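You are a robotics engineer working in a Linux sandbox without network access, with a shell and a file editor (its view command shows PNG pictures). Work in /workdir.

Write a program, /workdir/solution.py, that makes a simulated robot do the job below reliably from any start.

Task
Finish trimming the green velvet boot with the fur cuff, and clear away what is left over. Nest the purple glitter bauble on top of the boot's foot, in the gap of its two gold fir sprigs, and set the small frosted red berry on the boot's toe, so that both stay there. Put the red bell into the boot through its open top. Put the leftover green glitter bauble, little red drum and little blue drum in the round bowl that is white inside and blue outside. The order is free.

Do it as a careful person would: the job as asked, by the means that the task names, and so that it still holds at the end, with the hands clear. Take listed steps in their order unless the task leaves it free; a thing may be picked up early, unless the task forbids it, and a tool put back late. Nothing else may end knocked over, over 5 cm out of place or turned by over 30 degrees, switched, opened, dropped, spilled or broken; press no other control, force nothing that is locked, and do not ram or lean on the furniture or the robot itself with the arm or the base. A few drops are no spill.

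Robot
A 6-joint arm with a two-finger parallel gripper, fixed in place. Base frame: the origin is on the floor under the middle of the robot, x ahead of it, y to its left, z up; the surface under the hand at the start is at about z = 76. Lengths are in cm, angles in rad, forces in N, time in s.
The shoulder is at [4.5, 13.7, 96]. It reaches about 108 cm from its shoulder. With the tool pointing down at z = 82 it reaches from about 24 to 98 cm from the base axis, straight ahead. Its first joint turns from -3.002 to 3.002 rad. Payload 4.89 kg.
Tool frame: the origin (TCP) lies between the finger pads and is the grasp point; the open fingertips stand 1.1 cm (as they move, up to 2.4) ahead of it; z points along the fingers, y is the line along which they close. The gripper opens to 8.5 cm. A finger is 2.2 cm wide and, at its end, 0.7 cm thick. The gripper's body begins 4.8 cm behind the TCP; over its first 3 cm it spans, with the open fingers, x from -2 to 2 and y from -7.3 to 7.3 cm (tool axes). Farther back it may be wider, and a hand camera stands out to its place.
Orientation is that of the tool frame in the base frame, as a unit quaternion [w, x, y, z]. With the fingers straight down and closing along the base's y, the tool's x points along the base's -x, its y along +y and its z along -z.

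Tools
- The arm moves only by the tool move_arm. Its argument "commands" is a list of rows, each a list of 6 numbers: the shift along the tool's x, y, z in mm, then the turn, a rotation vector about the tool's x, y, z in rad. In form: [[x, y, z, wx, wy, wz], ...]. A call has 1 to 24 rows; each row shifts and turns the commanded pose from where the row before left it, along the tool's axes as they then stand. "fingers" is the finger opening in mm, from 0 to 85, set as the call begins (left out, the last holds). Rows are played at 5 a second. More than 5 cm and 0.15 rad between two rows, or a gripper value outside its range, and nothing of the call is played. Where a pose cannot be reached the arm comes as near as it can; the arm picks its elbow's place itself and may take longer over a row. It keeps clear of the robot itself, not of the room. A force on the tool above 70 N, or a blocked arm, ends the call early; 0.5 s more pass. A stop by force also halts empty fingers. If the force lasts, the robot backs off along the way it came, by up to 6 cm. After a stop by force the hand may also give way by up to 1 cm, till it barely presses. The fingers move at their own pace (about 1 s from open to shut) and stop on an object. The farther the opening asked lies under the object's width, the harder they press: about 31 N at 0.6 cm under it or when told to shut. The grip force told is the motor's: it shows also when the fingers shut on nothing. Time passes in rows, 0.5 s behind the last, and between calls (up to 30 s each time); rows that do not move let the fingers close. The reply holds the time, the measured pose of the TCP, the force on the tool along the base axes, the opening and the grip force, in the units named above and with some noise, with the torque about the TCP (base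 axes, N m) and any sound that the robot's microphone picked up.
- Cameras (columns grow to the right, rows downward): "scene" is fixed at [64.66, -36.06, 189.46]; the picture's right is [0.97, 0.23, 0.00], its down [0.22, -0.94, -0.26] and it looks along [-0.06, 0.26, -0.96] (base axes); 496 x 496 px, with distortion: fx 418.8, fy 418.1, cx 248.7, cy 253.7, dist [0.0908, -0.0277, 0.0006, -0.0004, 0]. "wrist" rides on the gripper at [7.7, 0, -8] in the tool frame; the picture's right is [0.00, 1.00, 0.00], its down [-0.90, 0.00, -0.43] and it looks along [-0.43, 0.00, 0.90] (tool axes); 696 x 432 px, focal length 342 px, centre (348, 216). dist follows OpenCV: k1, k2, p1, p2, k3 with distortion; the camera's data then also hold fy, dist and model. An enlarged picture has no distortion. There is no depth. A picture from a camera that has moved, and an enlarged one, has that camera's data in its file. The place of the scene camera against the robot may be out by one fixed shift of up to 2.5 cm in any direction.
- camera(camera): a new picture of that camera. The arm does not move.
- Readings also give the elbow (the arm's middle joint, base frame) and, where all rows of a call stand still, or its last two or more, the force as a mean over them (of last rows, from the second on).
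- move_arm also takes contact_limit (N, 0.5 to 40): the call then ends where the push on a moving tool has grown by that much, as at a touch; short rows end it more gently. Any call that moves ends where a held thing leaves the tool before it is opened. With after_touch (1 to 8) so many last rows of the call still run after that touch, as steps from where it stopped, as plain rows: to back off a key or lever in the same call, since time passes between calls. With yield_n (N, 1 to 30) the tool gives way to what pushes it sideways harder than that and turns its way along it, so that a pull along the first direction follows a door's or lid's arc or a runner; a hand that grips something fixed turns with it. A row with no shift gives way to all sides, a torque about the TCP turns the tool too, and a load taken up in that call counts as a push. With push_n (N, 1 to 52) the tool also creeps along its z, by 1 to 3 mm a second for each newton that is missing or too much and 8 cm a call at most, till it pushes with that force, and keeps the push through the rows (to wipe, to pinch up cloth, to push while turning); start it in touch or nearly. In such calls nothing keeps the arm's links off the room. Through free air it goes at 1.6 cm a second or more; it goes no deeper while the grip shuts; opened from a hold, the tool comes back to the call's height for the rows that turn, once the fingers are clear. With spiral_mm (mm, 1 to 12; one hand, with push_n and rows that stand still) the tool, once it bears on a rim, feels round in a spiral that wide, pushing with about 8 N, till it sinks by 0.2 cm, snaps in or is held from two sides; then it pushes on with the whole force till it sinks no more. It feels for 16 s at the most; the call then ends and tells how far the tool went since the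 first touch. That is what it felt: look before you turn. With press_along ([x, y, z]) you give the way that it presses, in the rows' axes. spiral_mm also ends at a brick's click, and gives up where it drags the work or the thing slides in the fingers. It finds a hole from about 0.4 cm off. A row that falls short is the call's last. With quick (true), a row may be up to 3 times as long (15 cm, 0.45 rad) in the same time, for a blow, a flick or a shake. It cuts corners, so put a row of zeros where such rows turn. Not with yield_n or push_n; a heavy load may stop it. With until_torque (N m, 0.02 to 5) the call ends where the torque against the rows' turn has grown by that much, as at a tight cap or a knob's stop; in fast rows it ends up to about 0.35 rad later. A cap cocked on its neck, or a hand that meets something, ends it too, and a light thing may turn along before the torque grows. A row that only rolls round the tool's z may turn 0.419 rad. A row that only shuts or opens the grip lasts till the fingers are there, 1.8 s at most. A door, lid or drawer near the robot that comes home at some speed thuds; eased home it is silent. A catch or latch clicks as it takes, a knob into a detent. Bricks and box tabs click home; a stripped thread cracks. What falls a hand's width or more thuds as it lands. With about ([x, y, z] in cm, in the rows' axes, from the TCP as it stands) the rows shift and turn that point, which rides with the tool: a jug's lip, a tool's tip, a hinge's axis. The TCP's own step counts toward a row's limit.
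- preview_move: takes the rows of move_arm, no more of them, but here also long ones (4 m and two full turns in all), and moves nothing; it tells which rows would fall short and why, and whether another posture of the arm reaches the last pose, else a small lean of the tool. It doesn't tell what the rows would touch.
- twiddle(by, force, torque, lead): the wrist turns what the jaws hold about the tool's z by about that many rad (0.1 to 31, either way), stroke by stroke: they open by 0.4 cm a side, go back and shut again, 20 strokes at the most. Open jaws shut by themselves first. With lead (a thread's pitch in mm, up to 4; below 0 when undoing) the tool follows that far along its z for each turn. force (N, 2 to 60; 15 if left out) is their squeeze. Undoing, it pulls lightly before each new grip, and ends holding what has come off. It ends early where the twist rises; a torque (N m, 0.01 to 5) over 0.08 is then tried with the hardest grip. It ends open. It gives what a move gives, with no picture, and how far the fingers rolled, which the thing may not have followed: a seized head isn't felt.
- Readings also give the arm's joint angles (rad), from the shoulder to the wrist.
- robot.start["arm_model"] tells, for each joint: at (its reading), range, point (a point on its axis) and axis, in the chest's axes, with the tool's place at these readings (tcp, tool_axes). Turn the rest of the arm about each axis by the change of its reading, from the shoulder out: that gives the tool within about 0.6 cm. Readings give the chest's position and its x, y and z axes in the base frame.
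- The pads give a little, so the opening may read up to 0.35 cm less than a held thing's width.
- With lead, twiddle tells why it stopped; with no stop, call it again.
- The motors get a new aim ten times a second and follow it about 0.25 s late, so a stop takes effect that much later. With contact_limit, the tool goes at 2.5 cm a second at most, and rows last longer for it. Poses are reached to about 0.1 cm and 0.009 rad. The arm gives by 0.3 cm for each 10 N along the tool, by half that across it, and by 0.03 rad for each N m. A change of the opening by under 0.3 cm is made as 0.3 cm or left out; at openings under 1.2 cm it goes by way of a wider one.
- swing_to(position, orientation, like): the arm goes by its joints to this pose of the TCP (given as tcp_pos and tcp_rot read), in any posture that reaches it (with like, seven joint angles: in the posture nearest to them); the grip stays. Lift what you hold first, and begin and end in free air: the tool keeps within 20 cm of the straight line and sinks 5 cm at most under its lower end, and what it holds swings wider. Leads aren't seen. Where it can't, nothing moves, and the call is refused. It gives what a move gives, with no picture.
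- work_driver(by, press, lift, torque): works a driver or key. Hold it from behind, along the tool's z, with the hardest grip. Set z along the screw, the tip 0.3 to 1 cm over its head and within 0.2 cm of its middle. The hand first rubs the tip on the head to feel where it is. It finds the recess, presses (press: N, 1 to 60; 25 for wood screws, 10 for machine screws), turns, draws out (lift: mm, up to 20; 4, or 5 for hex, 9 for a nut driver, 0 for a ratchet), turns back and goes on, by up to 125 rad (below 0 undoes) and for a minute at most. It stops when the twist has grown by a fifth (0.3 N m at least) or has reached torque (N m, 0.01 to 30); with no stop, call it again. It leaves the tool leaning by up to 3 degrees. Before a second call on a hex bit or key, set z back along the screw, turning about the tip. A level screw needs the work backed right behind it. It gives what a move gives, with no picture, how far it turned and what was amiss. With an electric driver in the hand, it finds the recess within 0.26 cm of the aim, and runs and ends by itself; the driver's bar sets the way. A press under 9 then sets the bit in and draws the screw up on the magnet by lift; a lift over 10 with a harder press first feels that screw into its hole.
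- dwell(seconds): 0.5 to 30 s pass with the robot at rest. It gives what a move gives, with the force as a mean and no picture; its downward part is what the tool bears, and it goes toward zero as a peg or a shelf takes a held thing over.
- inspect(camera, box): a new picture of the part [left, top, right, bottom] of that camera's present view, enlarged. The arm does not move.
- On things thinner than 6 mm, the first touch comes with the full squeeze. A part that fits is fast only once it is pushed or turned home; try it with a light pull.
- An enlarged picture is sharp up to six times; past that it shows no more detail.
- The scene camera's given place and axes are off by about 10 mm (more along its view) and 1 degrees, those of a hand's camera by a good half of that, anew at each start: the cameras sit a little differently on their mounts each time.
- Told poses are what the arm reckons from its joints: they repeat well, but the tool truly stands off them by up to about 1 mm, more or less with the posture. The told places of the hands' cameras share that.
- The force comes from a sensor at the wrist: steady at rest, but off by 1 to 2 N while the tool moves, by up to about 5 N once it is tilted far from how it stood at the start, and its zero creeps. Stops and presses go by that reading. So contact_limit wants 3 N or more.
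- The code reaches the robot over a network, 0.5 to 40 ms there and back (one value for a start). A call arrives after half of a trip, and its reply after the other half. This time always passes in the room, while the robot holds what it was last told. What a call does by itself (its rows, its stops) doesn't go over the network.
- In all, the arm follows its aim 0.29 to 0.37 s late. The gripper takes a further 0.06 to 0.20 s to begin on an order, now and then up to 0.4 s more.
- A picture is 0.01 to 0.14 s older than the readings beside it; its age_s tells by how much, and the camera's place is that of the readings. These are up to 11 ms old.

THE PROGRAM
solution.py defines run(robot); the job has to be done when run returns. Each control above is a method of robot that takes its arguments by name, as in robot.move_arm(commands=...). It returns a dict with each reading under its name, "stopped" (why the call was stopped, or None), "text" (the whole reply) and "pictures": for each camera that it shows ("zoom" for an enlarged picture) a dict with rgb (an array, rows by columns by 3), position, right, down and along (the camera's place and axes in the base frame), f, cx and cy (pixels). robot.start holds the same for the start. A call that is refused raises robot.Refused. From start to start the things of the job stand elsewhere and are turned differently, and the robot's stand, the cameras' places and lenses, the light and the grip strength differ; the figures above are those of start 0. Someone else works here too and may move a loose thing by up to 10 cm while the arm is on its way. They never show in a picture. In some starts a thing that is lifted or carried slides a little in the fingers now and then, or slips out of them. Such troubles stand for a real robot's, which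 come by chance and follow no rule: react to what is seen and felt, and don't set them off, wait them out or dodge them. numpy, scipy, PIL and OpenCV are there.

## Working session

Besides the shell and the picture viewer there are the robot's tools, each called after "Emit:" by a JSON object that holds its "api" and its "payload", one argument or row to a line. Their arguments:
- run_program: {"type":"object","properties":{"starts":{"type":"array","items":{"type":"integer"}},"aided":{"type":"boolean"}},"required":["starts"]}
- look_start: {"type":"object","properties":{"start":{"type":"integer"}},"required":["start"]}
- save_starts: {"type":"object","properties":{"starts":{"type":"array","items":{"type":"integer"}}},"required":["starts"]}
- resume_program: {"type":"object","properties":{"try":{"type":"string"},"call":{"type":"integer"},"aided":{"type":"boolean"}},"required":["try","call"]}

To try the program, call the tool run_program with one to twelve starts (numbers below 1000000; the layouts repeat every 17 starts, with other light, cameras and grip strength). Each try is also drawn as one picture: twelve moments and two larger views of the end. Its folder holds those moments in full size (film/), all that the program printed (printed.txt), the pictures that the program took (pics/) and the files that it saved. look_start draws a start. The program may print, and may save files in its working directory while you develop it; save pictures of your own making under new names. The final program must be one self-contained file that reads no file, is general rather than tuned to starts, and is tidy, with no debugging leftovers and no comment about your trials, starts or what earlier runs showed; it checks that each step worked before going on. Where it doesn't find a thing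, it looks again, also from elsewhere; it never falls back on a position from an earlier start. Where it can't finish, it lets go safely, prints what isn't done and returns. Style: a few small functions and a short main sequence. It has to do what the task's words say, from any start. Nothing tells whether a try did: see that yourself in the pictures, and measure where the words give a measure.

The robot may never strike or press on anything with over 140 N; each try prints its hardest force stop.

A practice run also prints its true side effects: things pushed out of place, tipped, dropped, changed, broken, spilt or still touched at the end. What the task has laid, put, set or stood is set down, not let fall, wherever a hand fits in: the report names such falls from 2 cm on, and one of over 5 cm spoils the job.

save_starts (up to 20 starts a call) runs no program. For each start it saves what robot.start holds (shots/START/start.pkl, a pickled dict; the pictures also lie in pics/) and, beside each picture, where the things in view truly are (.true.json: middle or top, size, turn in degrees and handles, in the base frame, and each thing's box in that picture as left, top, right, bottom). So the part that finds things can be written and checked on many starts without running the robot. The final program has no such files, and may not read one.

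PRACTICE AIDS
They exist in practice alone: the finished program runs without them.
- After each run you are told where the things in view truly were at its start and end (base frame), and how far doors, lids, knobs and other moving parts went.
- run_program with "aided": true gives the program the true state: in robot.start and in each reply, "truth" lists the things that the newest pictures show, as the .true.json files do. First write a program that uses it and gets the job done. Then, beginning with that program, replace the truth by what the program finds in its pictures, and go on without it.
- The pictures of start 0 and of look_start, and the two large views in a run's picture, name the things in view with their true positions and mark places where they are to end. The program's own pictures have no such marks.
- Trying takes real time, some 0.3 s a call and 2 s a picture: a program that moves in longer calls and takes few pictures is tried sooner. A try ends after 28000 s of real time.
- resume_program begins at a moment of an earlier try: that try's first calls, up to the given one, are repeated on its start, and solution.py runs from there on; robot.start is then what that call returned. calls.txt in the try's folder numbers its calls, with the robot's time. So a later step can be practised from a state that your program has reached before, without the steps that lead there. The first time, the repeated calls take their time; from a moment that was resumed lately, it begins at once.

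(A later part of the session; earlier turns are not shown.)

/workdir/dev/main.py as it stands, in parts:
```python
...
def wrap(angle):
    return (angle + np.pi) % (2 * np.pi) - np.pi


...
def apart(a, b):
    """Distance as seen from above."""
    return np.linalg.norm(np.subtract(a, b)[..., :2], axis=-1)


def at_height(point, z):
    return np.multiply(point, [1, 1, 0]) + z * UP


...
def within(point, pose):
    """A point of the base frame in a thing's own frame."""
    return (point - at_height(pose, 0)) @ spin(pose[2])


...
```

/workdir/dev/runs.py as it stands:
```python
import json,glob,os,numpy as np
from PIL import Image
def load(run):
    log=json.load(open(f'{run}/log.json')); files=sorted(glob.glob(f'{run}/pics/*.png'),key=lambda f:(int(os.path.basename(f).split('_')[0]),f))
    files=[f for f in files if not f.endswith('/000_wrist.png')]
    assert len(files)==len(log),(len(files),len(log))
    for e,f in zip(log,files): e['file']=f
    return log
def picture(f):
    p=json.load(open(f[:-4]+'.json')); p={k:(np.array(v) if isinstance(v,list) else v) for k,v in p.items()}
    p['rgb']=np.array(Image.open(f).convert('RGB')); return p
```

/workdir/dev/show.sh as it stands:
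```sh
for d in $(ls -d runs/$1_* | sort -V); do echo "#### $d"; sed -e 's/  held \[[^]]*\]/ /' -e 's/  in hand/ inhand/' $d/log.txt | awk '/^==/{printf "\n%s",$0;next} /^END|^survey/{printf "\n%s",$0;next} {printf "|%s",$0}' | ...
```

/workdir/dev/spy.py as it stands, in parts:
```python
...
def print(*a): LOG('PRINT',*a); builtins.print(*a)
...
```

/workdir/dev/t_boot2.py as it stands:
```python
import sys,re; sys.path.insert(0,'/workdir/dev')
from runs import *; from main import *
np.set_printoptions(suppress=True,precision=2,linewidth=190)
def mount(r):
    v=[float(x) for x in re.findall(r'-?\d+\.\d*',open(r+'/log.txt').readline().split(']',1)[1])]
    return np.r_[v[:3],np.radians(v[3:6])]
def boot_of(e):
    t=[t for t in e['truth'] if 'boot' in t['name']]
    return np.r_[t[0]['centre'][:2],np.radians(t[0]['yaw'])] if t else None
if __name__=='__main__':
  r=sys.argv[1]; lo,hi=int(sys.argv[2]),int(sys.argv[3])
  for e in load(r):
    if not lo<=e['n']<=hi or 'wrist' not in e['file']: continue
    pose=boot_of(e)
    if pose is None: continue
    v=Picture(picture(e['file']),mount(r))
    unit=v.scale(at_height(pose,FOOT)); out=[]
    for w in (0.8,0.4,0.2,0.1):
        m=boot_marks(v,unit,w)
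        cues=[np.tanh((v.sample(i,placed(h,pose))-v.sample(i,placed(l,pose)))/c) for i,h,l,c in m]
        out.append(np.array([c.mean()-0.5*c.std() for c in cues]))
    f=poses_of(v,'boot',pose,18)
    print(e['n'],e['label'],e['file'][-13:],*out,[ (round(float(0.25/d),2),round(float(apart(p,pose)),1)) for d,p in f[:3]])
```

Emit:
{"api": "run_program", "payload": {
  "starts": [7,8,9,10,11,12,13,14,15,16],
  "aided": true
}}

```text
start 7: the program ran to its end; ended at 269 s after 217 calls; force stops 0; side effects: none; picture: runs/014_start7/film.png
truly, at the start (base frame, cm): glitter bauble middle [34.6, -35.6, 77.5], turned -35.0 degrees; gap between the sprigs top [56.6, -63.5, 82.0], turned -26.0 degrees; frosted craft berry middle [33.9, -51.4, 76.8], turned 69.0 degrees; boot toe top [59.0, -65.3, 82.0], turned -26.0 degrees; bell ornament middle [44.9, -85.8, 77.7], turned 100.0 degrees; velvet boot ornament middle [52.9, -61.8, 82.6], turned -26.0 degrees; drum ornament middle [48.6, -33.4, 77.3], turned -158.0 degrees; cereal bowl middle [17.7, -39.6, 78.7], turned -50.0 degrees; drum ornament middle [58.1, -48.8, 77.3], turned -147.0 degrees; glitter bauble middle [39.4, -19.9, 77.5], turned 40.0 degrees
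truly, at the end (base frame, cm): glitter bauble middle [57.0, -63.4, 83.5], turned 132.0 degrees; gap between the sprigs top [56.5, -63.7, 82.0], turned -27.0 degrees; frosted craft berry middle [59.7, -65.8, 82.8], turned -8.0 degrees; boot toe top [58.9, -65.5, 82.0], turned -27.0 degrees; bell ornament middle [47.4, -61.1, 78.2], turned 65.0 degrees; velvet boot ornament middle [52.8, -61.9, 82.6], turned -27.0 degrees; cereal bowl middle [17.8, -39.6, 78.7], turned -50.0 degrees; gold fir sprig middle [55.0, -67.9, 83.4], turned -27.0 degrees; gold fir sprig middle [57.0, -60.1, 83.6], turned -27.0 degrees; wooden star middle [33.9, -75.4, 76.5], turned 145.0 degrees; fill light switch middle [70.9, -89.3, 78.8], turned to 12.0 degrees (shut -12.0, open 12.0); hot glue stick middle [24.1, -81.6, 83.4], turned -34.0 degrees; glue gun middle [25.0, -82.2, 80.0], turned -34.0 degrees; glue gun trigger middle [25.5, -82.5, 78.8], turned to -0.0 degrees (shut 0.0, open 20.0); velvet offcut middle [76.3, -38.4, 76.1], its own corners [[68.2, -44.4, 76.1], [83.0, -45.4, 76.1], [84.2, -32.7, 76.1], [69.4, -31.7, 76.2]], 100% lying open
truly, parts that move: glue gun switch turns from -12 (shut) to 12 (open) degrees: 12 at the start, 12 to 12 on the way, 12 at the end; glue gun trigger turns from 0 (shut) to 20 (open) degrees: -0 at the start, -0 to -0 on the way, -0 at the end; fill light switch turns from -12 (shut) to 12 (open) degrees: 12 at the start, 12 to 12 on the way, 12 at the end; glue gun stand turns from 55 (shut) to 0 (open) degrees: -0 at the start, -0 to -0 on the way, -0 at the end; glue gun feed collar slides from 0 (shut) to 4 (open) mm: -0 at the start, -0 to -0 on the way, -0 at the end; drums drawer slides from 0 (shut) to 115 (open) mm: 0 at the start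, 0 to 0 on the way, 0 at the end; baubles drawer slides from 0 (shut) to 115 (open) mm: 0 at the start, 0 to 0 on the way, 0 at the end
Done: the boot is trimmed and the leftovers are in the bowl.

start 8: the program ran to its end; ended at 281 s after 225 calls; force stops 0; side effects: none; picture: runs/014_start8/film.png
truly, at the start (base frame, cm): glitter bauble middle [28.4, 27.9, 77.5], turned -176.0 degrees; gap between the sprigs top [92.8, 33.9, 82.0], turned -83.0 degrees; frosted craft berry middle [61.6, -3.6, 76.8], turned 95.0 degrees; boot toe top [92.5, 30.9, 82.0], turned -83.0 degrees; bell ornament middle [99.6, 6.8, 77.7], turned 75.0 degrees; velvet boot ornament middle [92.1, 37.9, 82.6], turned -83.0 degrees; drum ornament middle [70.6, 43.2, 77.3], turned 57.0 degrees; cereal bowl middle [44.8, 1.9, 78.7], turned 153.0 degrees; drum ornament middle [60.4, 20.5, 77.3], turned 120.0 degrees; glitter bauble middle [47.2, 50.0, 77.5], turned -26.0 degrees
truly, at the end (base frame, cm): glitter bauble middle [93.0, 33.7, 83.5], turned 74.0 degrees; gap between the sprigs top [92.5, 33.9, 82.0], turned -84.0 degrees; frosted craft berry middle [92.1, 29.9, 82.7], turned -114.0 degrees; boot toe top [92.2, 30.9, 82.0], turned -84.0 degrees; bell ornament middle [91.3, 40.9, 77.9], turned 54.0 degrees; velvet boot ornament middle [91.9, 37.9, 82.6], turned -84.0 degrees; drum ornament middle [43.1, 1.8, 78.1], turned -81.0 degrees; cereal bowl middle [44.8, 2.0, 78.7], turned 154.0 degrees; drum ornament middle [46.6, 1.7, 78.1], turned 90.0 degrees; glitter bauble middle [44.7, 4.2, 78.5], turned -83.0 degrees; gold fir sprig middle [88.0, 32.8, 83.4], turned -84.0 degrees; gold fir sprig middle [95.7, 35.4, 83.6], turned -84.0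 degrees; drums drawer middle [102.7, 61.1, 86.8], slid to 0.0 (shut 0.0, open 11.5); velvet offcut middle [76.1, 56.8, 76.1], its own corners [[74.6, 46.8, 76.1], [85.7, 56.6, 76.1], [77.6, 66.4, 76.1], [66.5, 56.6, 76.2]], 100% lying open; fill light switch middle [108.3, 16.9, 78.8], turned to 12.0 degrees (shut -12.0, open 12.0); baubles drawer middle [102.7, 61.1, 79.2], slid to 0.0 (shut 0.0, open 11.5)
truly, parts that move: glue gun trigger turns from 0 (shut) to 20 (open) degrees: -0 at the start, -0 to -0 on the way, -0 at the end; glue gun stand turns from 55 (shut) to 0 (open) degrees: -0 at the start, -0 to -0 on the way, -0 at the end; fill light switch turns from -12 (shut) to 12 (open) degrees: 12 at the start, 12 to 12 on the way, 12 at the end; drums drawer slides from 0 (shut) to 115 (open) mm: 0 at the start, 0 to 0 on the way, 0 at the end; baubles drawer slides from 0 (shut) to 115 (open) mm: 0 at the start, 0 to 0 on the way, 0 at the end; berries drawer slides from 0 (shut) to 115 (open) mm: 0 at the start, 0 to 0 on the way, 0 at the end; glue gun switch turns from -12 (shut) to 12 (open) degrees: 12 at the start, 12 to 12 on the way, 12 at the end
Done: the boot is trimmed and the leftovers are in the bowl.

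start 9: the program ran to its end; ended at 299 s after 234 calls; force stops 0; side effects: none; picture: runs/014_start9/film.png
truly, at the start (base frame, cm): glitter bauble middle [31.1, 9.6, 77.5], turned 68.0 degrees; gap between the sprigs top [88.5, -11.2, 82.0], turned -105.0 degrees; frosted craft berry middle [63.9, -3.8, 76.8], turned -150.0 degrees; boot toe top [87.2, -13.9, 82.0], turned -105.0 degrees; bell ornament middle [89.9, -38.5, 77.7], turned 125.0 degrees; velvet boot ornament middle [89.4, -7.2, 82.6], turned -105.0 degrees; drum ornament middle [60.1, 25.9, 77.3], turned 16.0 degrees; cereal bowl middle [41.2, -42.3, 78.7], turned 92.0 degrees; drum ornament middle [67.8, -9.7, 77.3], turned -178.0 degrees; glitter bauble middle [39.7, 13.0, 77.5], turned -3.0 degrees; hot glue stick middle [69.7, -35.7, 83.4], turned 11.0 degrees
truly, at the end (base frame, cm): glitter bauble middle [89.1, -11.2, 83.6], turned 40.0 degrees; gap between the sprigs top [88.9, -11.3, 82.0], turned -103.0 degrees; frosted craft berry middle [87.5, -14.9, 82.8], turned -84.0 degrees; boot toe top [87.7, -14.1, 82.0], turned -103.0 degrees; bell ornament middle [89.5, -4.8, 77.6], turned 82.0 degrees; velvet boot ornament middle [89.7, -7.3, 82.6], turned -103.0 degrees; drum ornament middle [40.0, -41.0, 78.1], turned 42.0 degrees; cereal bowl middle [41.3, -42.2, 78.7], turned 92.0 degrees; drum ornament middle [42.4, -43.8, 78.1], turned -147.0 degrees; glitter bauble middle [42.9, -40.9, 78.4], turned -134.0 degrees; gold fir sprig middle [92.5, -10.9, 83.6], turned -103.0 degrees; gold fir sprig middle [84.4, -10.9, 83.4], turned -103.0 degrees; fill light switch middle [108.3, -8.1, 78.8], turned to 12.0 degrees (shut -12.0, open 12.0); glue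 gun stand middle [76.9, -34.3, 76.7], turned to -0.0 degrees (shut 55.0, open 0.0); hot glue stick middle [69.7, -35.7, 83.4], turned 11.0 degrees; glue gun middle [70.8, -35.5, 80.0], turned 11.0 degrees
truly, parts that move: glue gun switch turns from -12 (shut) to 12 (open) degrees: 12 at the start, 12 to 12 on the way, 12 at the end; glue gun trigger turns from 0 (shut) to 20 (open) degrees: -0 at the start, -0 to -0 on the way, -0 at the end; glue gun stand turns from 55 (shut) to 0 (open) degrees: -0 at the start, -0 to -0 on the way, -0 at the end; fill light switch turns from -12 (shut) to 12 (open) degrees: 12 at the start, 12 to 12 on the way, 12 at the end; glue gun feed collar slides from 0 (shut) to 4 (open) mm: -0 at the start, -0 to -0 on the way, -0 at the end; drums drawer slides from 0 (shut) to 115 (open) mm: 0 at the start, 0 to 0 on the way, 0 at the end; baubles drawer slides from 0 (shut) to 115 (open) mm: 0 at the start, 0 to 0 on the way, 0 at the end
Done: the boot is trimmed and the leftovers are in the bowl.

start 10: the program ran to its end; ended at 272 s after 214 calls; force stops 0; side effects: glitter bauble was let fall 2 cm into its place; picture: runs/014_start10/film.png
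truly, at the start (base frame, cm): glitter bauble middle [28.3, -27.6, 77.5], turned -38.0 degrees; gap between the sprigs top [62.5, -48.0, 82.0], turned 51.0 degrees; frosted craft berry middle [31.6, -66.7, 76.8], turned 176.0 degrees; boot toe top [64.8, -46.1, 82.0], turned 51.0 degrees; bell ornament middle [55.0, -74.4, 77.7], turned 118.0 degrees; velvet boot ornament middle [60.0, -51.3, 82.6], turned 51.0 degrees; drum ornament middle [66.8, -30.5, 77.3], turned -169.0 degrees; cereal bowl middle [11.5, -48.8, 78.7], turned -158.0 degrees; drum ornament middle [38.4, -53.7, 77.3], turned -33.0 degrees; glitter bauble middle [32.2, -32.2, 77.5], turned -159.0 degrees; gold fir sprig middle [59.0, -46.8, 83.6], turned 51.0 degrees
truly, at the end (base frame, cm): glitter bauble middle [62.3, -47.8, 83.5], turned -152.0 degrees; gap between the sprigs top [62.5, -48.0, 82.0], turned 51.0 degrees; frosted craft berry middle [65.4, -45.2, 82.8], turned 62.0 degrees; boot toe top [64.8, -46.1, 82.0], turned 51.0 degrees; bell ornament middle [58.4, -56.1, 78.2], turned 140.0 degrees; velvet boot ornament middle [60.0, -51.3, 82.6], turned 51.0 degrees; drum ornament middle [10.8, -47.4, 78.1], turned 168.0 degrees; cereal bowl middle [11.5, -48.8, 78.7], turned -158.0 degrees; drum ornament middle [11.2, -50.6, 78.1], turned 8.0 degrees; glitter bauble middle [13.5, -49.5, 78.3], turned -107.0 degrees; gold fir sprig middle [66.3, -50.4, 83.4], turned 51.0 degrees; gold fir sprig middle [59.0, -46.8, 83.6], turned 51.0 degrees; velvet offcut middle [79.8, -34.8, 76.1], its own corners [[71.7, -40.9, 76.1], [86.5, -41.8, 76.1], [87.7, -29.2, 76.1], [72.9, -28.2, 76.2]], 100% lying open; drums drawer middle [101.7, -50.6, 86.8], slid to 0.0 (shut 0.0, open 11.5);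 wooden star middle [43.2, -72.0, 76.5], turned 157.0 degrees; baubles drawer middle [101.7, -50.6, 79.2], slid to 0.0 (shut 0.0, open 11.5)
truly, parts that move: glue gun switch turns from -12 (shut) to 12 (open) degrees: 12 at the start, 12 to 12 on the way, 12 at the end; glue gun trigger turns from 0 (shut) to 20 (open) degrees: -0 at the start, -0 to -0 on the way, -0 at the end; drums drawer slides from 0 (shut) to 115 (open) mm: 0 at the start, 0 to 0 on the way, 0 at the end; baubles drawer slides from 0 (shut) to 115 (open) mm: 0 at the start, 0 to 0 on the way, 0 at the end; fill light switch turns from -12 (shut) to 12 (open) degrees: 12 at the start, 12 to 12 on the way, 12 at the end; glue gun stand turns from 55 (shut) to 0 (open) degrees: -0 at the start, -0 to -0 on the way, -0 at the end
Done: the boot is trimmed and the leftovers are in the bowl.

start 11: the program ran to its end; ended at 272 s after 217 calls; force stops 0; side effects: none; picture: runs/014_start11/film.png
truly, at the start (base frame, cm): glitter bauble middle [40.7, 1.1, 77.5], turned -64.0 degrees; gap between the sprigs top [89.6, 19.2, 82.0], turned -150.0 degrees; frosted craft berry middle [65.3, -9.4, 76.8], turned 130.0 degrees; boot toe top [86.8, 18.2, 82.0], turned -150.0 degrees; bell ornament middle [101.0, -12.8, 77.7], turned 175.0 degrees; velvet boot ornament middle [93.1, 21.4, 82.6], turned -150.0 degrees; drum ornament middle [72.1, 26.8, 77.3], turned 159.0 degrees; cereal bowl middle [35.0, -13.2, 78.7], turned 155.0 degrees; drum ornament middle [67.3, 23.7, 77.3], turned -20.0 degrees; glitter bauble middle [43.3, 37.1, 77.5], turned 46.0 degrees
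truly, at the end (base frame, cm): glitter bauble middle [89.6, 18.8, 83.5], turned -3.0 degrees; gap between the sprigs top [89.6, 19.2, 82.0], turned -150.0 degrees; frosted craft berry middle [86.0, 17.6, 82.8], turned -159.0 degrees; boot toe top [86.8, 18.2, 82.0], turned -150.0 degrees; bell ornament middle [98.5, 22.3, 78.2], turned 127.0 degrees; velvet boot ornament middle [93.1, 21.4, 82.6], turned -150.0 degrees; drum ornament middle [33.5, -13.0, 78.1], turned 63.0 degrees; cereal bowl middle [35.2, -13.1, 78.7], turned 155.0 degrees; drum ornament middle [36.3, -14.2, 78.1], turned -110.0 degrees; glitter bauble middle [36.3, -11.0, 78.5], turned 56.0 degrees; gold fir sprig middle [92.4, 16.9, 83.6], turned -150.0 degrees; gold fir sprig middle [86.9, 22.8, 83.4], turned -150.0 degrees; fill light switch middle [108.3, 6.9, 78.8], turned to 12.0 degrees (shut -12.0, open 12.0); wooden star middle [76.5, -5.4, 76.5], turned -158.0 degrees; drums drawer middle [102.7, 51.1, 86.8], slid to 0.0 (shut 0.0, open 11.5); wooden star middle [72.2, -9.4, 76.5], turned -170.0 degrees
truly, parts that move: glue gun switch turns from -12 (shut) to 12 (open) degrees: 12 at the start, 12 to 12 on the way, 12 at the end; fill light switch turns from -12 (shut) to 12 (open) degrees: 12 at the start, 12 to 12 on the way, 12 at the end; drums drawer slides from 0 (shut) to 115 (open) mm: 0 at the start, 0 to 0 on the way, 0 at the end; baubles drawer slides from 0 (shut) to 115 (open) mm: 0 at the start, 0 to 0 on the way, 0 at the end; glue gun trigger turns from 0 (shut) to 20 (open) degrees: -0 at the start, -0 to -0 on the way, -0 at the end; glue gun stand turns from 55 (shut) to 0 (open) degrees: -0 at the start, -0 to -0 on the way, -0 at the end
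Done: the boot is trimmed and the leftovers are in the bowl.

start 12: the program ran to its end; ended at 277 s after 217 calls; force stops 0; side effects: none; picture: runs/014_start12/film.png
truly, at the start (base frame, cm): glitter bauble middle [33.9, -20.3, 77.5], turned 69.0 degrees; gap between the sprigs top [68.0, -49.3, 82.0], turned 147.0 degrees; frosted craft berry middle [56.4, -47.0, 76.8], turned -137.0 degrees; boot toe top [65.9, -47.2, 82.0], turned 147.0 degrees; bell ornament middle [59.1, -79.5, 77.7], turned 105.0 degrees; velvet boot ornament middle [71.6, -51.4, 82.6], turned 147.0 degrees; drum ornament middle [38.4, -45.7, 77.3], turned -25.0 degrees; cereal bowl middle [15.1, -42.4, 78.7], turned -76.0 degrees; drum ornament middle [43.3, -41.6, 77.3], turned -53.0 degrees; glitter bauble middle [38.9, -16.1, 77.5], turned 125.0 degrees
truly, at the end (base frame, cm): glitter bauble middle [67.8, -49.6, 83.5], turned -59.0 degrees; gap between the sprigs top [68.1, -49.3, 82.0], turned 147.0 degrees; frosted craft berry middle [65.1, -46.8, 82.8], turned 169.0 degrees; boot toe top [66.0, -47.2, 82.0], turned 147.0 degrees; bell ornament middle [75.3, -51.9, 77.9], turned -120.0 degrees; velvet boot ornament middle [71.6, -51.4, 82.6], turned 147.0 degrees; cereal bowl middle [15.3, -42.4, 78.7], turned -76.0 degrees; glitter bauble middle [17.8, -41.9, 78.5], turned 13.0 degrees; gold fir sprig middle [67.3, -52.8, 83.6], turned 147.0 degrees; gold fir sprig middle [70.0, -45.2, 83.4], turned 147.0 degrees; velvet offcut middle [79.8, -34.8, 76.1], its own corners [[71.7, -40.9, 76.1], [86.5, -41.8, 76.1], [87.7, -29.1, 76.1], [72.9, -28.2, 76.2]], 100% lying open; drums drawer middle [101.7, -50.6, 86.8], slid to 0.0 (shut 0.0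, open 11.5); wooden star middle [43.2, -72.0, 76.5], turned 157.0 degrees; fill light switch middle [74.4, -85.8, 78.8], turned to 12.0 degrees (shut -12.0, open 12.0); baubles drawer middle [101.7, -50.6, 79.2], slid to 0.0 (shut 0.0, open 11.5); wooden star middle [37.4, -71.9, 76.5], turned 145.0 degrees
truly, parts that move: glue gun trigger turns from 0 (shut) to 20 (open) degrees: -0 at the start, -0 to -0 on the way, -0 at the end; glue gun switch turns from -12 (shut) to 12 (open) degrees: 12 at the start, 12 to 12 on the way, 12 at the end; drums drawer slides from 0 (shut) to 115 (open) mm: 0 at the start, 0 to 0 on the way, 0 at the end; baubles drawer slides from 0 (shut) to 115 (open) mm: 0 at the start, 0 to 0 on the way, 0 at the end; fill light switch turns from -12 (shut) to 12 (open) degrees: 12 at the start, 12 to 12 on the way, 12 at the end; berries drawer slides from 0 (shut) to 115 (open) mm: 0 at the start, 0 to 0 on the way, 0 at the end
Done: the boot is trimmed and the leftovers are in the bowl.

start 13: the program ran to its end; ended at 301 s after 219 calls; force stops 0; side effects: none; picture: runs/014_start13/film.png
truly, at the start (base frame, cm): glitter bauble middle [15.6, -51.9, 77.5], turned 0.0 degrees; gap between the sprigs top [72.4, -72.5, 82.0], turned 71.0 degrees; frosted craft berry middle [51.3, -69.8, 76.8], turned -70.0 degrees; boot toe top [73.9, -69.9, 82.0], turned 71.0 degrees; bell ornament middle [35.9, -55.1, 77.7], turned 16.0 degrees; velvet boot ornament middle [71.3, -76.5, 82.6], turned 71.0 degrees; drum ornament middle [51.9, -31.5, 77.3], turned 27.0 degrees; cereal bowl middle [2.7, -54.4, 78.7], turned 41.0 degrees; drum ornament middle [59.9, -43.3, 77.3], turned -103.0 degrees; glitter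 bauble middle [42.1, -28.2, 77.5], turned 41.0 degrees
truly, at the end (base frame, cm): glitter bauble middle [72.2, -72.5, 83.5], turned -136.0 degrees; gap between the sprigs top [72.5, -72.6, 82.0], turned 73.0 degrees; frosted craft berry middle [73.8, -69.4, 82.7], turned 164.0 degrees; boot toe top [73.9, -70.0, 82.0], turned 73.0 degrees; bell ornament middle [68.9, -81.2, 77.3], turned -25.0 degrees; velvet boot ornament middle [71.5, -76.6, 82.6], turned 73.0 degrees; drum ornament middle [2.1, -52.8, 78.1], turned -23.0 degrees; cereal bowl middle [2.7, -54.4, 78.7], turned 41.0 degrees; drum ornament middle [2.0, -56.1, 78.1], turned -172.0 degrees; glitter bauble middle [5.1, -54.9, 78.6], turned -31.0 degrees; gold fir sprig middle [68.9, -72.9, 83.6], turned 73.0 degrees; gold fir sprig middle [77.0, -73.3, 83.4], turned 73.0 degrees; wooden star middle [43.2, -72.0, 76.5], turned 157.0 degrees; wooden star middle [37.4, -71.9, 76.5], turned 145.0 degrees; drums drawer middle [101.7, -50.6, 86.8], slid to 0.0 (shut 0.0, open 11.5); hot glue stick middle [27.6, -78.0, 83.4], turned -34.0 degrees
truly, parts that move: glue gun switch turns from -12 (shut) to 12 (open) degrees: 12 at the start, 12 to 12 on the way, 12 at the end; glue gun trigger turns from 0 (shut) to 20 (open) degrees: -0 at the start, -0 to -0 on the way, -0 at the end; glue gun stand turns from 55 (shut) to 0 (open) degrees: -0 at the start, -0 to -0 on the way, -0 at the end; drums drawer slides from 0 (shut) to 115 (open) mm: 0 at the start, 0 to 0 on the way, 0 at the end; baubles drawer slides from 0 (shut) to 115 (open) mm: 0 at the start, 0 to 0 on the way, 0 at the end
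Done: the boot is trimmed and the leftovers are in the bowl.

start 14: the program ran to its end; ended at 309 s after 221 calls; force stops 0; side effects: none; picture: runs/014_start14/film.png
truly, at the start (base frame, cm): glitter bauble middle [33.3, -30.1, 77.5], turned -28.0 degrees; gap between the sprigs top [75.7, -55.3, 82.0], turned 32.0 degrees; frosted craft berry middle [31.6, -65.0, 76.8], turned -144.0 degrees; boot toe top [78.5, -54.3, 82.0], turned 32.0 degrees; bell ornament middle [52.3, -74.3, 77.7], turned 155.0 degrees; velvet boot ornament middle [72.3, -57.6, 82.6], turned 32.0 degrees; drum ornament middle [68.6, -23.9, 77.3], turned 137.0 degrees; cereal bowl middle [5.8, -47.7, 78.7], turned -164.0 degrees; drum ornament middle [53.5, -38.0, 77.3], turned 52.0 degrees; glitter bauble middle [44.0, -13.2, 77.5], turned -123.0 degrees
truly, at the end (base frame, cm): glitter bauble middle [76.0, -55.1, 83.6], turned -167.0 degrees; gap between the sprigs top [75.9, -55.6, 82.0], turned 30.0 degrees; frosted craft berry middle [79.8, -54.2, 82.8], turned 30.0 degrees; boot toe top [78.7, -54.6, 82.0], turned 30.0 degrees; bell ornament middle [67.7, -61.6, 78.9], turned 94.0 degrees; velvet boot ornament middle [72.5, -57.8, 82.6], turned 30.0 degrees; drum ornament middle [5.9, -45.6, 78.1], turned 4.0 degrees; cereal bowl middle [6.0, -47.6, 78.7], turned -163.0 degrees; drum ornament middle [6.0, -49.4, 78.1], turned -1.0 degrees; glitter bauble middle [8.1, -47.5, 78.5], turned -177.0 degrees; gold fir sprig middle [73.1, -53.3, 83.6], turned 30.0 degrees; gold fir sprig middle [78.7, -59.2, 83.4], turned 30.0 degrees; velvet offcut middle [83.4, -31.3, 76.1], its own corners [[75.2, -37.4, 76.1], [90.0, -38.3, 76.1], [91.3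, -25.6, 76.1], [76.5, -24.7, 76.2]], 100% lying open; drums drawer middle [105.2, -47.1, 86.8], slid to 0.0 (shut 0.0, open 11.5); wooden star middle [46.8, -68.5, 76.5], turned 157.0 degrees; baubles drawer middle [105.2, -47.1, 79.2], slid to 0.0 (shut 0.0, open 11.5)
truly, parts that move: glue gun switch turns from -12 (shut) to 12 (open) degrees: 12 at the start, 12 to 12 on the way, 12 at the end; glue gun trigger turns from 0 (shut) to 20 (open) degrees: -0 at the start, -0 to -0 on the way, -0 at the end; glue gun stand turns from 55 (shut) to 0 (open) degrees: -0 at the start, -0 to -0 on the way, -0 at the end; drums drawer slides from 0 (shut) to 115 (open) mm: 0 at the start, 0 to 0 on the way, 0 at the end; baubles drawer slides from 0 (shut) to 115 (open) mm: 0 at the start, 0 to 0 on the way, 0 at the end; glue gun feed collar slides from 0 (shut) to 4 (open) mm: -0 at the start, -0 to -0 on the way, -0 at the end; fill light switch turns from -12 (shut) to 12 (open) degrees: 12 at the start, 12 to 12 on the way, 12 at the end
Done: the boot is trimmed and the leftovers are in the bowl.

start 15: the program ran to its end; ended at 264 s after 224 calls; force stops 0; side effects: none; picture: runs/014_start15/film.png
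truly, at the start (base frame, cm): glitter bauble middle [32.5, 0.5, 77.5], turned -41.0 degrees; gap between the sprigs top [70.8, 12.1, 82.0], turned 85.0 degrees; frosted craft berry middle [68.4, -11.1, 76.8], turned -34.0 degrees; boot toe top [71.7, 14.9, 82.0], turned 85.0 degrees; bell ornament middle [100.9, -14.4, 77.7], turned 133.0 degrees; velvet boot ornament middle [70.7, 8.0, 82.6], turned 85.0 degrees; drum ornament middle [79.5, 16.9, 77.3], turned 154.0 degrees; cereal bowl middle [39.7, -25.6, 78.7], turned 168.0 degrees; drum ornament middle [52.9, 8.1, 77.3], turned -141.0 degrees; glitter bauble middle [49.4, -6.3, 77.5], turned -68.0 degrees
truly, at the end (base frame, cm): glitter bauble middle [70.4, 12.0, 83.5], turned -117.0 degrees; gap between the sprigs top [70.8, 12.0, 82.0], turned 85.0 degrees; frosted craft berry middle [71.9, 15.9, 82.8], turned 66.0 degrees; boot toe top [71.7, 14.9, 82.0], turned 85.0 degrees; bell ornament middle [71.7, 4.9, 77.9], turned -142.0 degrees; velvet boot ornament middle [70.7, 8.0, 82.6], turned 85.0 degrees; drum ornament middle [38.3, -24.5, 78.1], turned 57.0 degrees; cereal bowl middle [39.8, -25.5, 78.7], turned 168.0 degrees; drum ornament middle [41.2, -26.8, 78.1], turned -133.0 degrees; glitter bauble middle [41.1, -23.9, 78.5], turned -127.0 degrees; gold fir sprig middle [75.4, 12.2, 83.4], turned 85.0 degrees; gold fir sprig middle [67.3, 11.1, 83.6], turned 85.0 degrees; wooden star middle [76.5, -15.4, 76.5], turned -158.0 degrees; velvet offcut middle [76.1, 36.8, 76.1], its own corners [[74.6, 26.8, 76.1], [85.7, 36.6, 76.1], [77.6, 46.4, 76.1], [66.5, 36.6, 76.2]], 100% lying open; wooden star middle [72.2, -19.4, 76.5], turned -170.0 degrees; fill light switch middle [108.3, -3.1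, 78.8], turned to 12.0 degrees (shut -12.0, open 12.0)
truly, parts that move: glue gun switch turns from -12 (shut) to 12 (open) degrees: 12 at the start, 12 to 12 on the way, 12 at the end; glue gun trigger turns from 0 (shut) to 20 (open) degrees: -0 at the start, -0 to -0 on the way, -0 at the end; glue gun stand turns from 55 (shut) to 0 (open) degrees: -0 at the start, -0 to -0 on the way, -0 at the end; drums drawer slides from 0 (shut) to 115 (open) mm: 0 at the start, 0 to 0 on the way, 0 at the end; fill light switch turns from -12 (shut) to 12 (open) degrees: 12 at the start, 12 to 12 on the way, 12 at the end; baubles drawer slides from 0 (shut) to 115 (open) mm: 0 at the start, 0 to 0 on the way, 0 at the end; glue gun feed collar slides from 0 (shut) to 4 (open) mm: -0 at the start, -0 to -0 on the way, -0 at the end
Done: the boot is trimmed and the leftovers are in the bowl.

start 16: the program ran to its end; ended at 298 s after 237 calls; force stops 0; side effects: none; picture: runs/014_start16/film.png
truly, at the start (base frame, cm): glitter bauble middle [34.9, -12.2, 77.5], turned -165.0 degrees; gap between the sprigs top [94.5, 12.4, 82.0], turned 179.0 degrees; frosted craft berry middle [57.3, -34.4, 76.8], turned 27.0 degrees; boot toe top [91.6, 13.0, 82.0], turned 179.0 degrees; bell ornament middle [62.7, -25.5, 77.7], turned 2.0 degrees; velvet boot ornament middle [98.6, 12.5, 82.6], turned 179.0 degrees; drum ornament middle [82.1, 8.4, 77.3], turned 76.0 degrees; cereal bowl middle [41.3, -23.7, 78.7], turned 175.0 degrees; drum ornament middle [68.8, -4.1, 77.3], turned -141.0 degrees; glitter bauble middle [30.2, 16.7, 77.5], turned -146.0 degrees
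truly, at the end (base frame, cm): glitter bauble middle [94.3, 12.1, 83.5], turned -31.0 degrees; gap between the sprigs top [94.5, 12.4, 82.0], turned 179.0 degrees; frosted craft berry middle [90.6, 13.2, 82.8], turned 161.0 degrees; boot toe top [91.6, 13.0, 82.0], turned 179.0 degrees; bell ornament middle [103.4, 11.1, 77.6], turned 56.0 degrees; velvet boot ornament middle [98.6, 12.5, 82.6], turned 179.0 degrees; drum ornament middle [39.6, -22.5, 78.1], turned 64.0 degrees; cereal bowl middle [41.3, -23.6, 78.7], turned 177.0 degrees; drum ornament middle [42.7, -24.6, 78.1], turned -123.0 degrees; glitter bauble middle [42.5, -21.9, 78.4], turned -123.0 degrees; gold fir sprig middle [95.7, 9.0, 83.6], turned 179.0 degrees; gold fir sprig middle [94.0, 16.9, 83.4], turned 179.0 degrees; fill light switch middle [108.3, -8.1, 78.8], turned to 12.0 degrees (shut -12.0, open 12.0); drums drawer middle [102.7, 36.1, 86.8], slid to 0.0 (shut 0.0, open 11.5); baubles drawer middle [102.7, 36.1, 79.2], slid to 0.0 (shut 0.0, open 11.5); velvet offcut middle [76.1, 31.8, 76.1], its own corners [[74.6, 21.8, 76.1], [85.7, 31.6, 76.1], [77.6, 41.4, 76.1], [66.5, 31.6, 76.2]], 100% lying open
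truly, parts that move: glue gun trigger turns from 0 (shut) to 20 (open) degrees: -0 at the start, -0 to -0 on the way, -0 at the end; glue gun stand turns from 55 (shut) to 0 (open) degrees: -0 at the start, -0 to -0 on the way, -0 at the end; glue gun switch turns from -12 (shut) to 12 (open) degrees: 12 at the start, 12 to 12 on the way, 12 at the end; drums drawer slides from 0 (shut) to 115 (open) mm: 0 at the start, 0 to 0 on the way, 0 at the end; baubles drawer slides from 0 (shut) to 115 (open) mm: 0 at the start, 0 to 0 on the way, 0 at the end; fill light switch turns from -12 (shut) to 12 (open) degrees: 12 at the start, 12 to 12 on the way, 12 at the end
Done: the boot is trimmed and the leftovers are in the bowl.
```

```bash
cd /workdir && cp dev/main.py dev/main_v1.py; sh dev/show.sh 014 260 | sed -e 's/ lean / L/g; s/ gap / g/g; s/ height / h/; s/done purple bauble/dp/g; s/done berry/db/g; s/|PRINT Done.*//' | grep -v '^$\|^survey\|drum .*h-\?0\.[01]' | sed -e "s/, ('gold.*//" | cut -c1-230
```

```text
#### runs/014_start7
== bell 23 24.8| w 3.83 3.83 29.8 L0.17 g2.56| set 41 L0.0 g0.4 z 89.0 h-1.06
== green bauble 110 133.9| w 2.95 2.95 29.6 L0.0 g9.0| set 128 L0.0 g9.0 z 80.2 h0.22
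== berry 138 167.2| w 1.64 1.64 30.0 L0.01 g4.04| set 156 L0.0 g1.7 z 84.6 h0.0| db True [ 7.54 -0.37] 166
== purple bauble 166 203.2| w 2.95 2.95 29.8 L0.0 g5.14| inhand [ 0.02 -0. 1.27] [ 0.08 -0.01 1.38]| set 187 L0.16 g0.21 z 84.9 h-0.02| dp True [4.75 0.52] 197| db True [ 7.52 -0.34] 213| dp True [4.7
END [('glitter baub', [4.4, 0.6, 83.5]), ('frosted craf', [7.9, -0.3, 82.8]), ('bell ornamen', [-5.2, -1.7, 78.2])
#### runs/014_start8
== bell 24 26.8| w 3.81 3.81 43.1 L0.16 g9.0| set 43 L0.24 g0.32 z 89.0 h-0.96
== green bauble 113 143.4| w 2.97 2.97 43.7 L0.0 g9.0| recheck bowl 131| recheck bowl 137| set 137 L0.0 g9.0 z 80.2 h0.22
== berry 147 183.5| w 1.65 1.65 43.4 L0.0 g2.52| set 166 L0.16 g1.66 z 84.6 h0.05| db True [ 7.76 -0.46] 176
== purple bauble 176 227.9| w 2.97 2.97 43.0 L0.01 g9.0| inhand [ 0.03 -0. 1.64] [-0.12 -0.01 1.83]| set 195 L0.24 g0.23 z 85.1 h0.13| dp True [4.63 0.6 ] 205| db True [ 7.82 -0.4 ] 221| dp True [4.64
END [('glitter baub', [4.3, 0.7, 83.5]), ('frosted craf', [8.0, -0.6, 82.7]), ('bell ornamen', [-3.0, -0.3, 77.9])
#### runs/014_start9
== bell 23 27.1| w 3.84 3.84 43.9 L0.16 g2.56| set 41 L0.0 g0.38 z 89.0 h-1.0
== green bauble 115 151.9| find green bauble [39.3 13.02 77.5 ] err 0.4 0 calls 115 123| w 2.96 2.96 44.1 L0.0 g2.17| set 137 L0.0 g2.17 z 80.2 h0.17
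== berry 147 191.9| w 1.64 1.64 43.6 L0.01 g9.0| recheck boot 165| recheck boot 171| set 171 L0.0 g1.7 z 84.6 h0.06| db True [ 7.57 -0.62] 181
== purple bauble 181 239.4| find purple bauble [30.88 9.45 77.5 ] err 0.26 0 calls 181 189| w 2.96 2.96 43.5 L0.16 g9.0| inhand [0.3 0. 1.46] [0.14 0.07 1.64]| set 204 L0.24 g0.34 z 85.1 h0.1| dp True [4.2 0.06] 214| done be
END [('glitter baub', [3.9, 0.3, 83.6]), ('frosted craf', [7.9, -0.4, 82.8]), ('bell ornamen', [-2.4, -0.8, 77.6])
#### runs/014_start10
== bell 23 27.1| w 3.8 3.8 28.7 L0.07 g4.71| set 41 L0.0 g0.4 z 89.0 h-1.03
== green bauble 110 145.5| w 2.96 2.96 28.5 L0.01 g0.71| set 128 L0.0 g0.71 z 80.2 h2.06
== berry 137 177.4| w 1.64 1.64 28.7 L0.0 g4.27| set 155 L0.0 g1.47 z 84.6 h-0.05| db True [ 7.76 -0.4 ] 165
== purple bauble 165 214.8| w 2.96 2.96 28.9 L0.0 g9.0| inhand [0.12 0. 1.62] [0.11 0.07 1.71]| set 184 L0.16 g0.31 z 85.1 h0.12| dp True [4.46 0.38] 194| db True [ 7.77 -0.45] 210| dp True [4.49 0.39
END [('glitter baub', [4.2, 0.4, 83.5]), ('frosted craf', [8.1, -0.4, 82.8]), ('bell ornamen', [-4.7, -1.8, 78.2])
#### runs/014_start11
== bell 24 28.5| w 3.8 3.8 25.1 L0.24 g9.0| set 42 L0.24 g0.34 z 89.7 h-0.95
== green bauble 111 139.6| w 2.96 2.96 24.8 L0.01 g9.0| set 129 L0.0 g9.0 z 80.2 h0.06
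== berry 139 177.4| w 1.64 1.64 24.9 L0.0 g3.78| set 158 L0.0 g1.41 z 84.6 h-0.04| db True [ 7.7 -0.33] 168
== purple bauble 168 214.4| w 2.96 2.96 24.9 L0.0 g3.73| inhand [-0.07 -0. 1.82] [-0.04 -0.03 1.73]| set 187 L0.32 g0.64 z 85.2 h-0.14| dp True [4.62 0.27] 197| db True [ 7.71 -0.31] 213| dp True [4.6
END [('glitter baub', [4.3, 0.5, 83.5]), ('frosted craf', [8.0, -0.3, 82.8]), ('bell ornamen', [-5.1, 1.9, 78.2])
#### runs/014_start12
== bell 23 29.3| w 3.84 3.84 24.8 L0.24 g9.0| set 42 L0.0 g0.37 z 88.9 h-0.98
== blue drum 83 112.1| w 2.16 2.16 25.1 L0.01 g9.0| set 101 L0.0 g9.0 z 79.7 h0.91
== green bauble 110 145.8| w 2.96 2.96 25.0 L0.0 g1.42| set 128 L0.0 g1.42 z 80.2 h0.19| TEXT 135 would fall short: row 2, 3 (row 2: the arm would meet the robot's body; short by 0.8 cm and 0.052 rad; no clear posture reaches the 
== berry 139 180.5| w 1.64 1.64 24.4 L0.0 g1.61| set 157 L0.0 g1.7 z 84.6 h0.05| db True [ 7.62 -0.41] 167
== purple bauble 167 214.5| w 3.0 3.0 25.1 L0.01 g9.0| inhand [ 0.06 -0. 1.72] [ 0.02 -0.08 1.87]| set 187 L0.32 g0.48 z 85.1 h0.02| dp True [4.6 0.37] 197| db True [ 7.64 -0.46] 213| dp True [4.54 0.
END [('glitter baub', [4.2, 0.6, 83.5]), ('frosted craf', [8.0, -0.3, 82.8]), ('bell ornamen', [-3.4, -1.6, 77.9])
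#### runs/014_start13
== bell 23 30.4| w 3.8 3.8 43.2 L0.0 g9.0| set 42 L0.64 g-0.09 z 90.1 h-0.98
== green bauble 112 156.7| w 2.96 2.96 43.7 L0.0 g9.0| set 130 L0.0 g9.0 z 80.2 h0.39
== berry 140 192.9| w 1.64 1.64 43.8 L0.0 g9.0| set 158 L0.32 g0.75 z 84.7 h-0.16| db True [ 7.66 -0.48] 168
== purple bauble 168 233.0| w 2.96 2.96 43.9 L0.0 g4.2| inhand [0.09 0. 1.66] [0.01 0.07 1.76]| set 189 L0.32 g0.46 z 85.1 h-0.09| dp True [4.43 0.36] 199| db True [ 7.6 -0.51] 215| dp True [4.44 0.36
END [('glitter baub', [4.1, 0.5, 83.5]), ('frosted craf', [7.6, -0.1, 82.7]), ('bell ornamen', [-5.2, 1.1, 77.3])
#### runs/014_start14
== bell 24 32.2| w 3.8 3.8 27.3 L0.0 g6.21| set 43 L0.0 g0.4 z 89.1 h-1.01
== green bauble 113 159.3| w 2.96 2.96 27.5 L0.0 g9.0| set 131 L0.0 g9.0 z 80.2 h0.27
== berry 141 195.3| w 1.64 1.64 27.9 L0.01 g1.15| set 160 L0.08 g1.37 z 84.6 h-0.14| db True [ 7.86 -0.57] 170
== purple bauble 170 238.0| w 2.96 2.96 27.7 L0.0 g9.0| inhand [ 0.14 -0. 1.19] [0.03 0.06 1.4 ]| set 191 L0.08 g0.05 z 84.7 h-0.16| dp True [4.78 0.44] 201| db True [ 7.82 -0.64] 217| dp True [4.78 0
END [('glitter baub', [4.4, 0.6, 83.6]), ('frosted craf', [8.1, -0.5, 82.8]), ('bell ornamen', [-6.1, -0.9, 78.9])
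#### runs/014_start15
== bell 26 25.9| w 3.81 3.81 44.0 L0.24 g9.0| set 44 L0.0 g0.34 z 88.9 h-1.02
== green bauble 113 137.8| w 2.97 2.97 43.3 L0.0 g6.75| set 131 L0.0 g6.75 z 80.2 h0.34
== berry 141 169.8| w 1.65 1.65 43.7 L0.0 g1.51| set 161 L0.0 g1.44 z 84.6 h-0.01| db True [ 7.67 -0.44] 171
== purple bauble 171 207.2| find purple bauble [32.11 0.67 77.5 ] err 0.42 0 calls 171 179| w 2.97 2.97 43.9 L0.16 g9.0| inhand [ 0.03 -0. 1.6 ] [-0.14 0.02 1.81]| set 194 L0.24 g0.36 z 85.1 h0.18| dp True [4.32 0.51] 204| d
END [('glitter baub', [4.0, 0.6, 83.5]), ('frosted craf', [8.0, -0.5, 82.8]), ('bell ornamen', [-3.0, -1.3, 77.9])
#### runs/014_start16
== bell 26 28.6| w 3.8 3.8 34.7 L0.0 g1.28| set 45 L0.4 g0.15 z 89.9 h-1.05
== green bauble 118 153.8| find green bauble [30.42 16.93 77.5 ] err 0.31 0 calls 118 126| w 2.96 2.96 35.2 L0.0 g9.0| set 140 L0.0 g9.0 z 80.2 h0.34
== berry 150 192.1| find berry [ 56.93 -34.52 76.8 ] err 0.39 0 calls 150 159| w 1.65 1.65 34.2 L0.01 g1.51| set 173 L0.0 g1.44 z 84.6 h0.0| db True [ 7.67 -0.45] 183
== purple bauble 183 231.9| find purple bauble [ 35.14 -12.02 77.5 ] err 0.3 0 calls 183 191| w 2.96 2.96 35.0 L0.0 g1.21| inhand [0.03 0. 1.67] [0.03 0.02 1.7 ]| set 207 L0.24 g0.42 z 85.1 h-0.05| dp True [4.54 0.32] 217| d
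END [('glitter baub', [4.3, 0.5, 83.5]), ('frosted craf', [8.0, -0.6, 82.8]), ('bell ornamen', [-4.8, 1.3, 77.6])
```

```bash
cd /workdir && cat > dev/t_nudge.py <<'E'
import sys,glob; sys.path.insert(0,'/workdir/dev')
from t_boot2 import *
for r in sorted(sum([glob.glob(a) for a in sys.argv[1:]],[]),key=lambda r:int(r.split('start')[-1])):
    log=open(r+'/log.txt').read(); steps=[(int(n),k) for k,n in re.findall(r'== (\D+) (\d+)',log)]
    sets=[int(x) for x in re.findall(r'set (\d+)',log)]
    last=None; out=[]
    for e in json.load(open(r+'/log.json')):
        b=boot_of(e)
        if b is None: continue
        if last is not None and (apart(b,last)>0.12 or abs(wrap(b[2]-last[2]))>0.02):
            k=[k for (n,k),s in zip(steps,sets) if s<e['n']]
            out.append((k[-1] if k else '-',e['n'],within(at_height(b,0),last)[:2],round(np.degrees(wrap(b[2]-last[2])))))
        last=b
    print(r[5:],*out, re.findall(r'== purple.*\n(?:.*\n)*?  held (\[.*?\])',log)[:1])
E
python3 dev/t_nudge.py 'runs/013_*' 'runs/014_*'
```

```text
013_start0 ['[-0.   0.   1.7]']
013_start1 ['[0.  0.  1.7]']
013_start2 ('purple bauble', 197, array([-0.03, -0.14]), -1) ['[0.  0.  1.7]']
013_start3 ['[0.  0.  1.7]']
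013_start5 ['[-0.   0.   1.7]']
013_start6 ['[0.  0.  1.7]']
014_start7 ('purple bauble', 196, array([-0.05, -0.13]), -1) ['[0.  0.  1.7]']
014_start8 ('purple bauble', 204, array([-0.02, -0.2 ]), -1) ['[0.  0.  1.7]']
014_start9 ('purple bauble', 213, array([0.02, 0.32]), 2) ['[ 0.  -0.   1.7]']
014_start10 ['[0.  0.  1.7]']
014_start11 ['[0.  0.  1.7]']
014_start12 ['[0.  0.  1.7]']
014_start13 ('bell', 52, array([-0.03, -0.22]), 3) ['[0.  0.  1.7]']
014_start14 ('purple bauble', 200, array([ 0.06, -0.28]), -2) ['[0.  0.  1.7]']
014_start15 ['[ 0.  -0.   1.7]']
014_start16 ['[0.  0.  1.7]']
```

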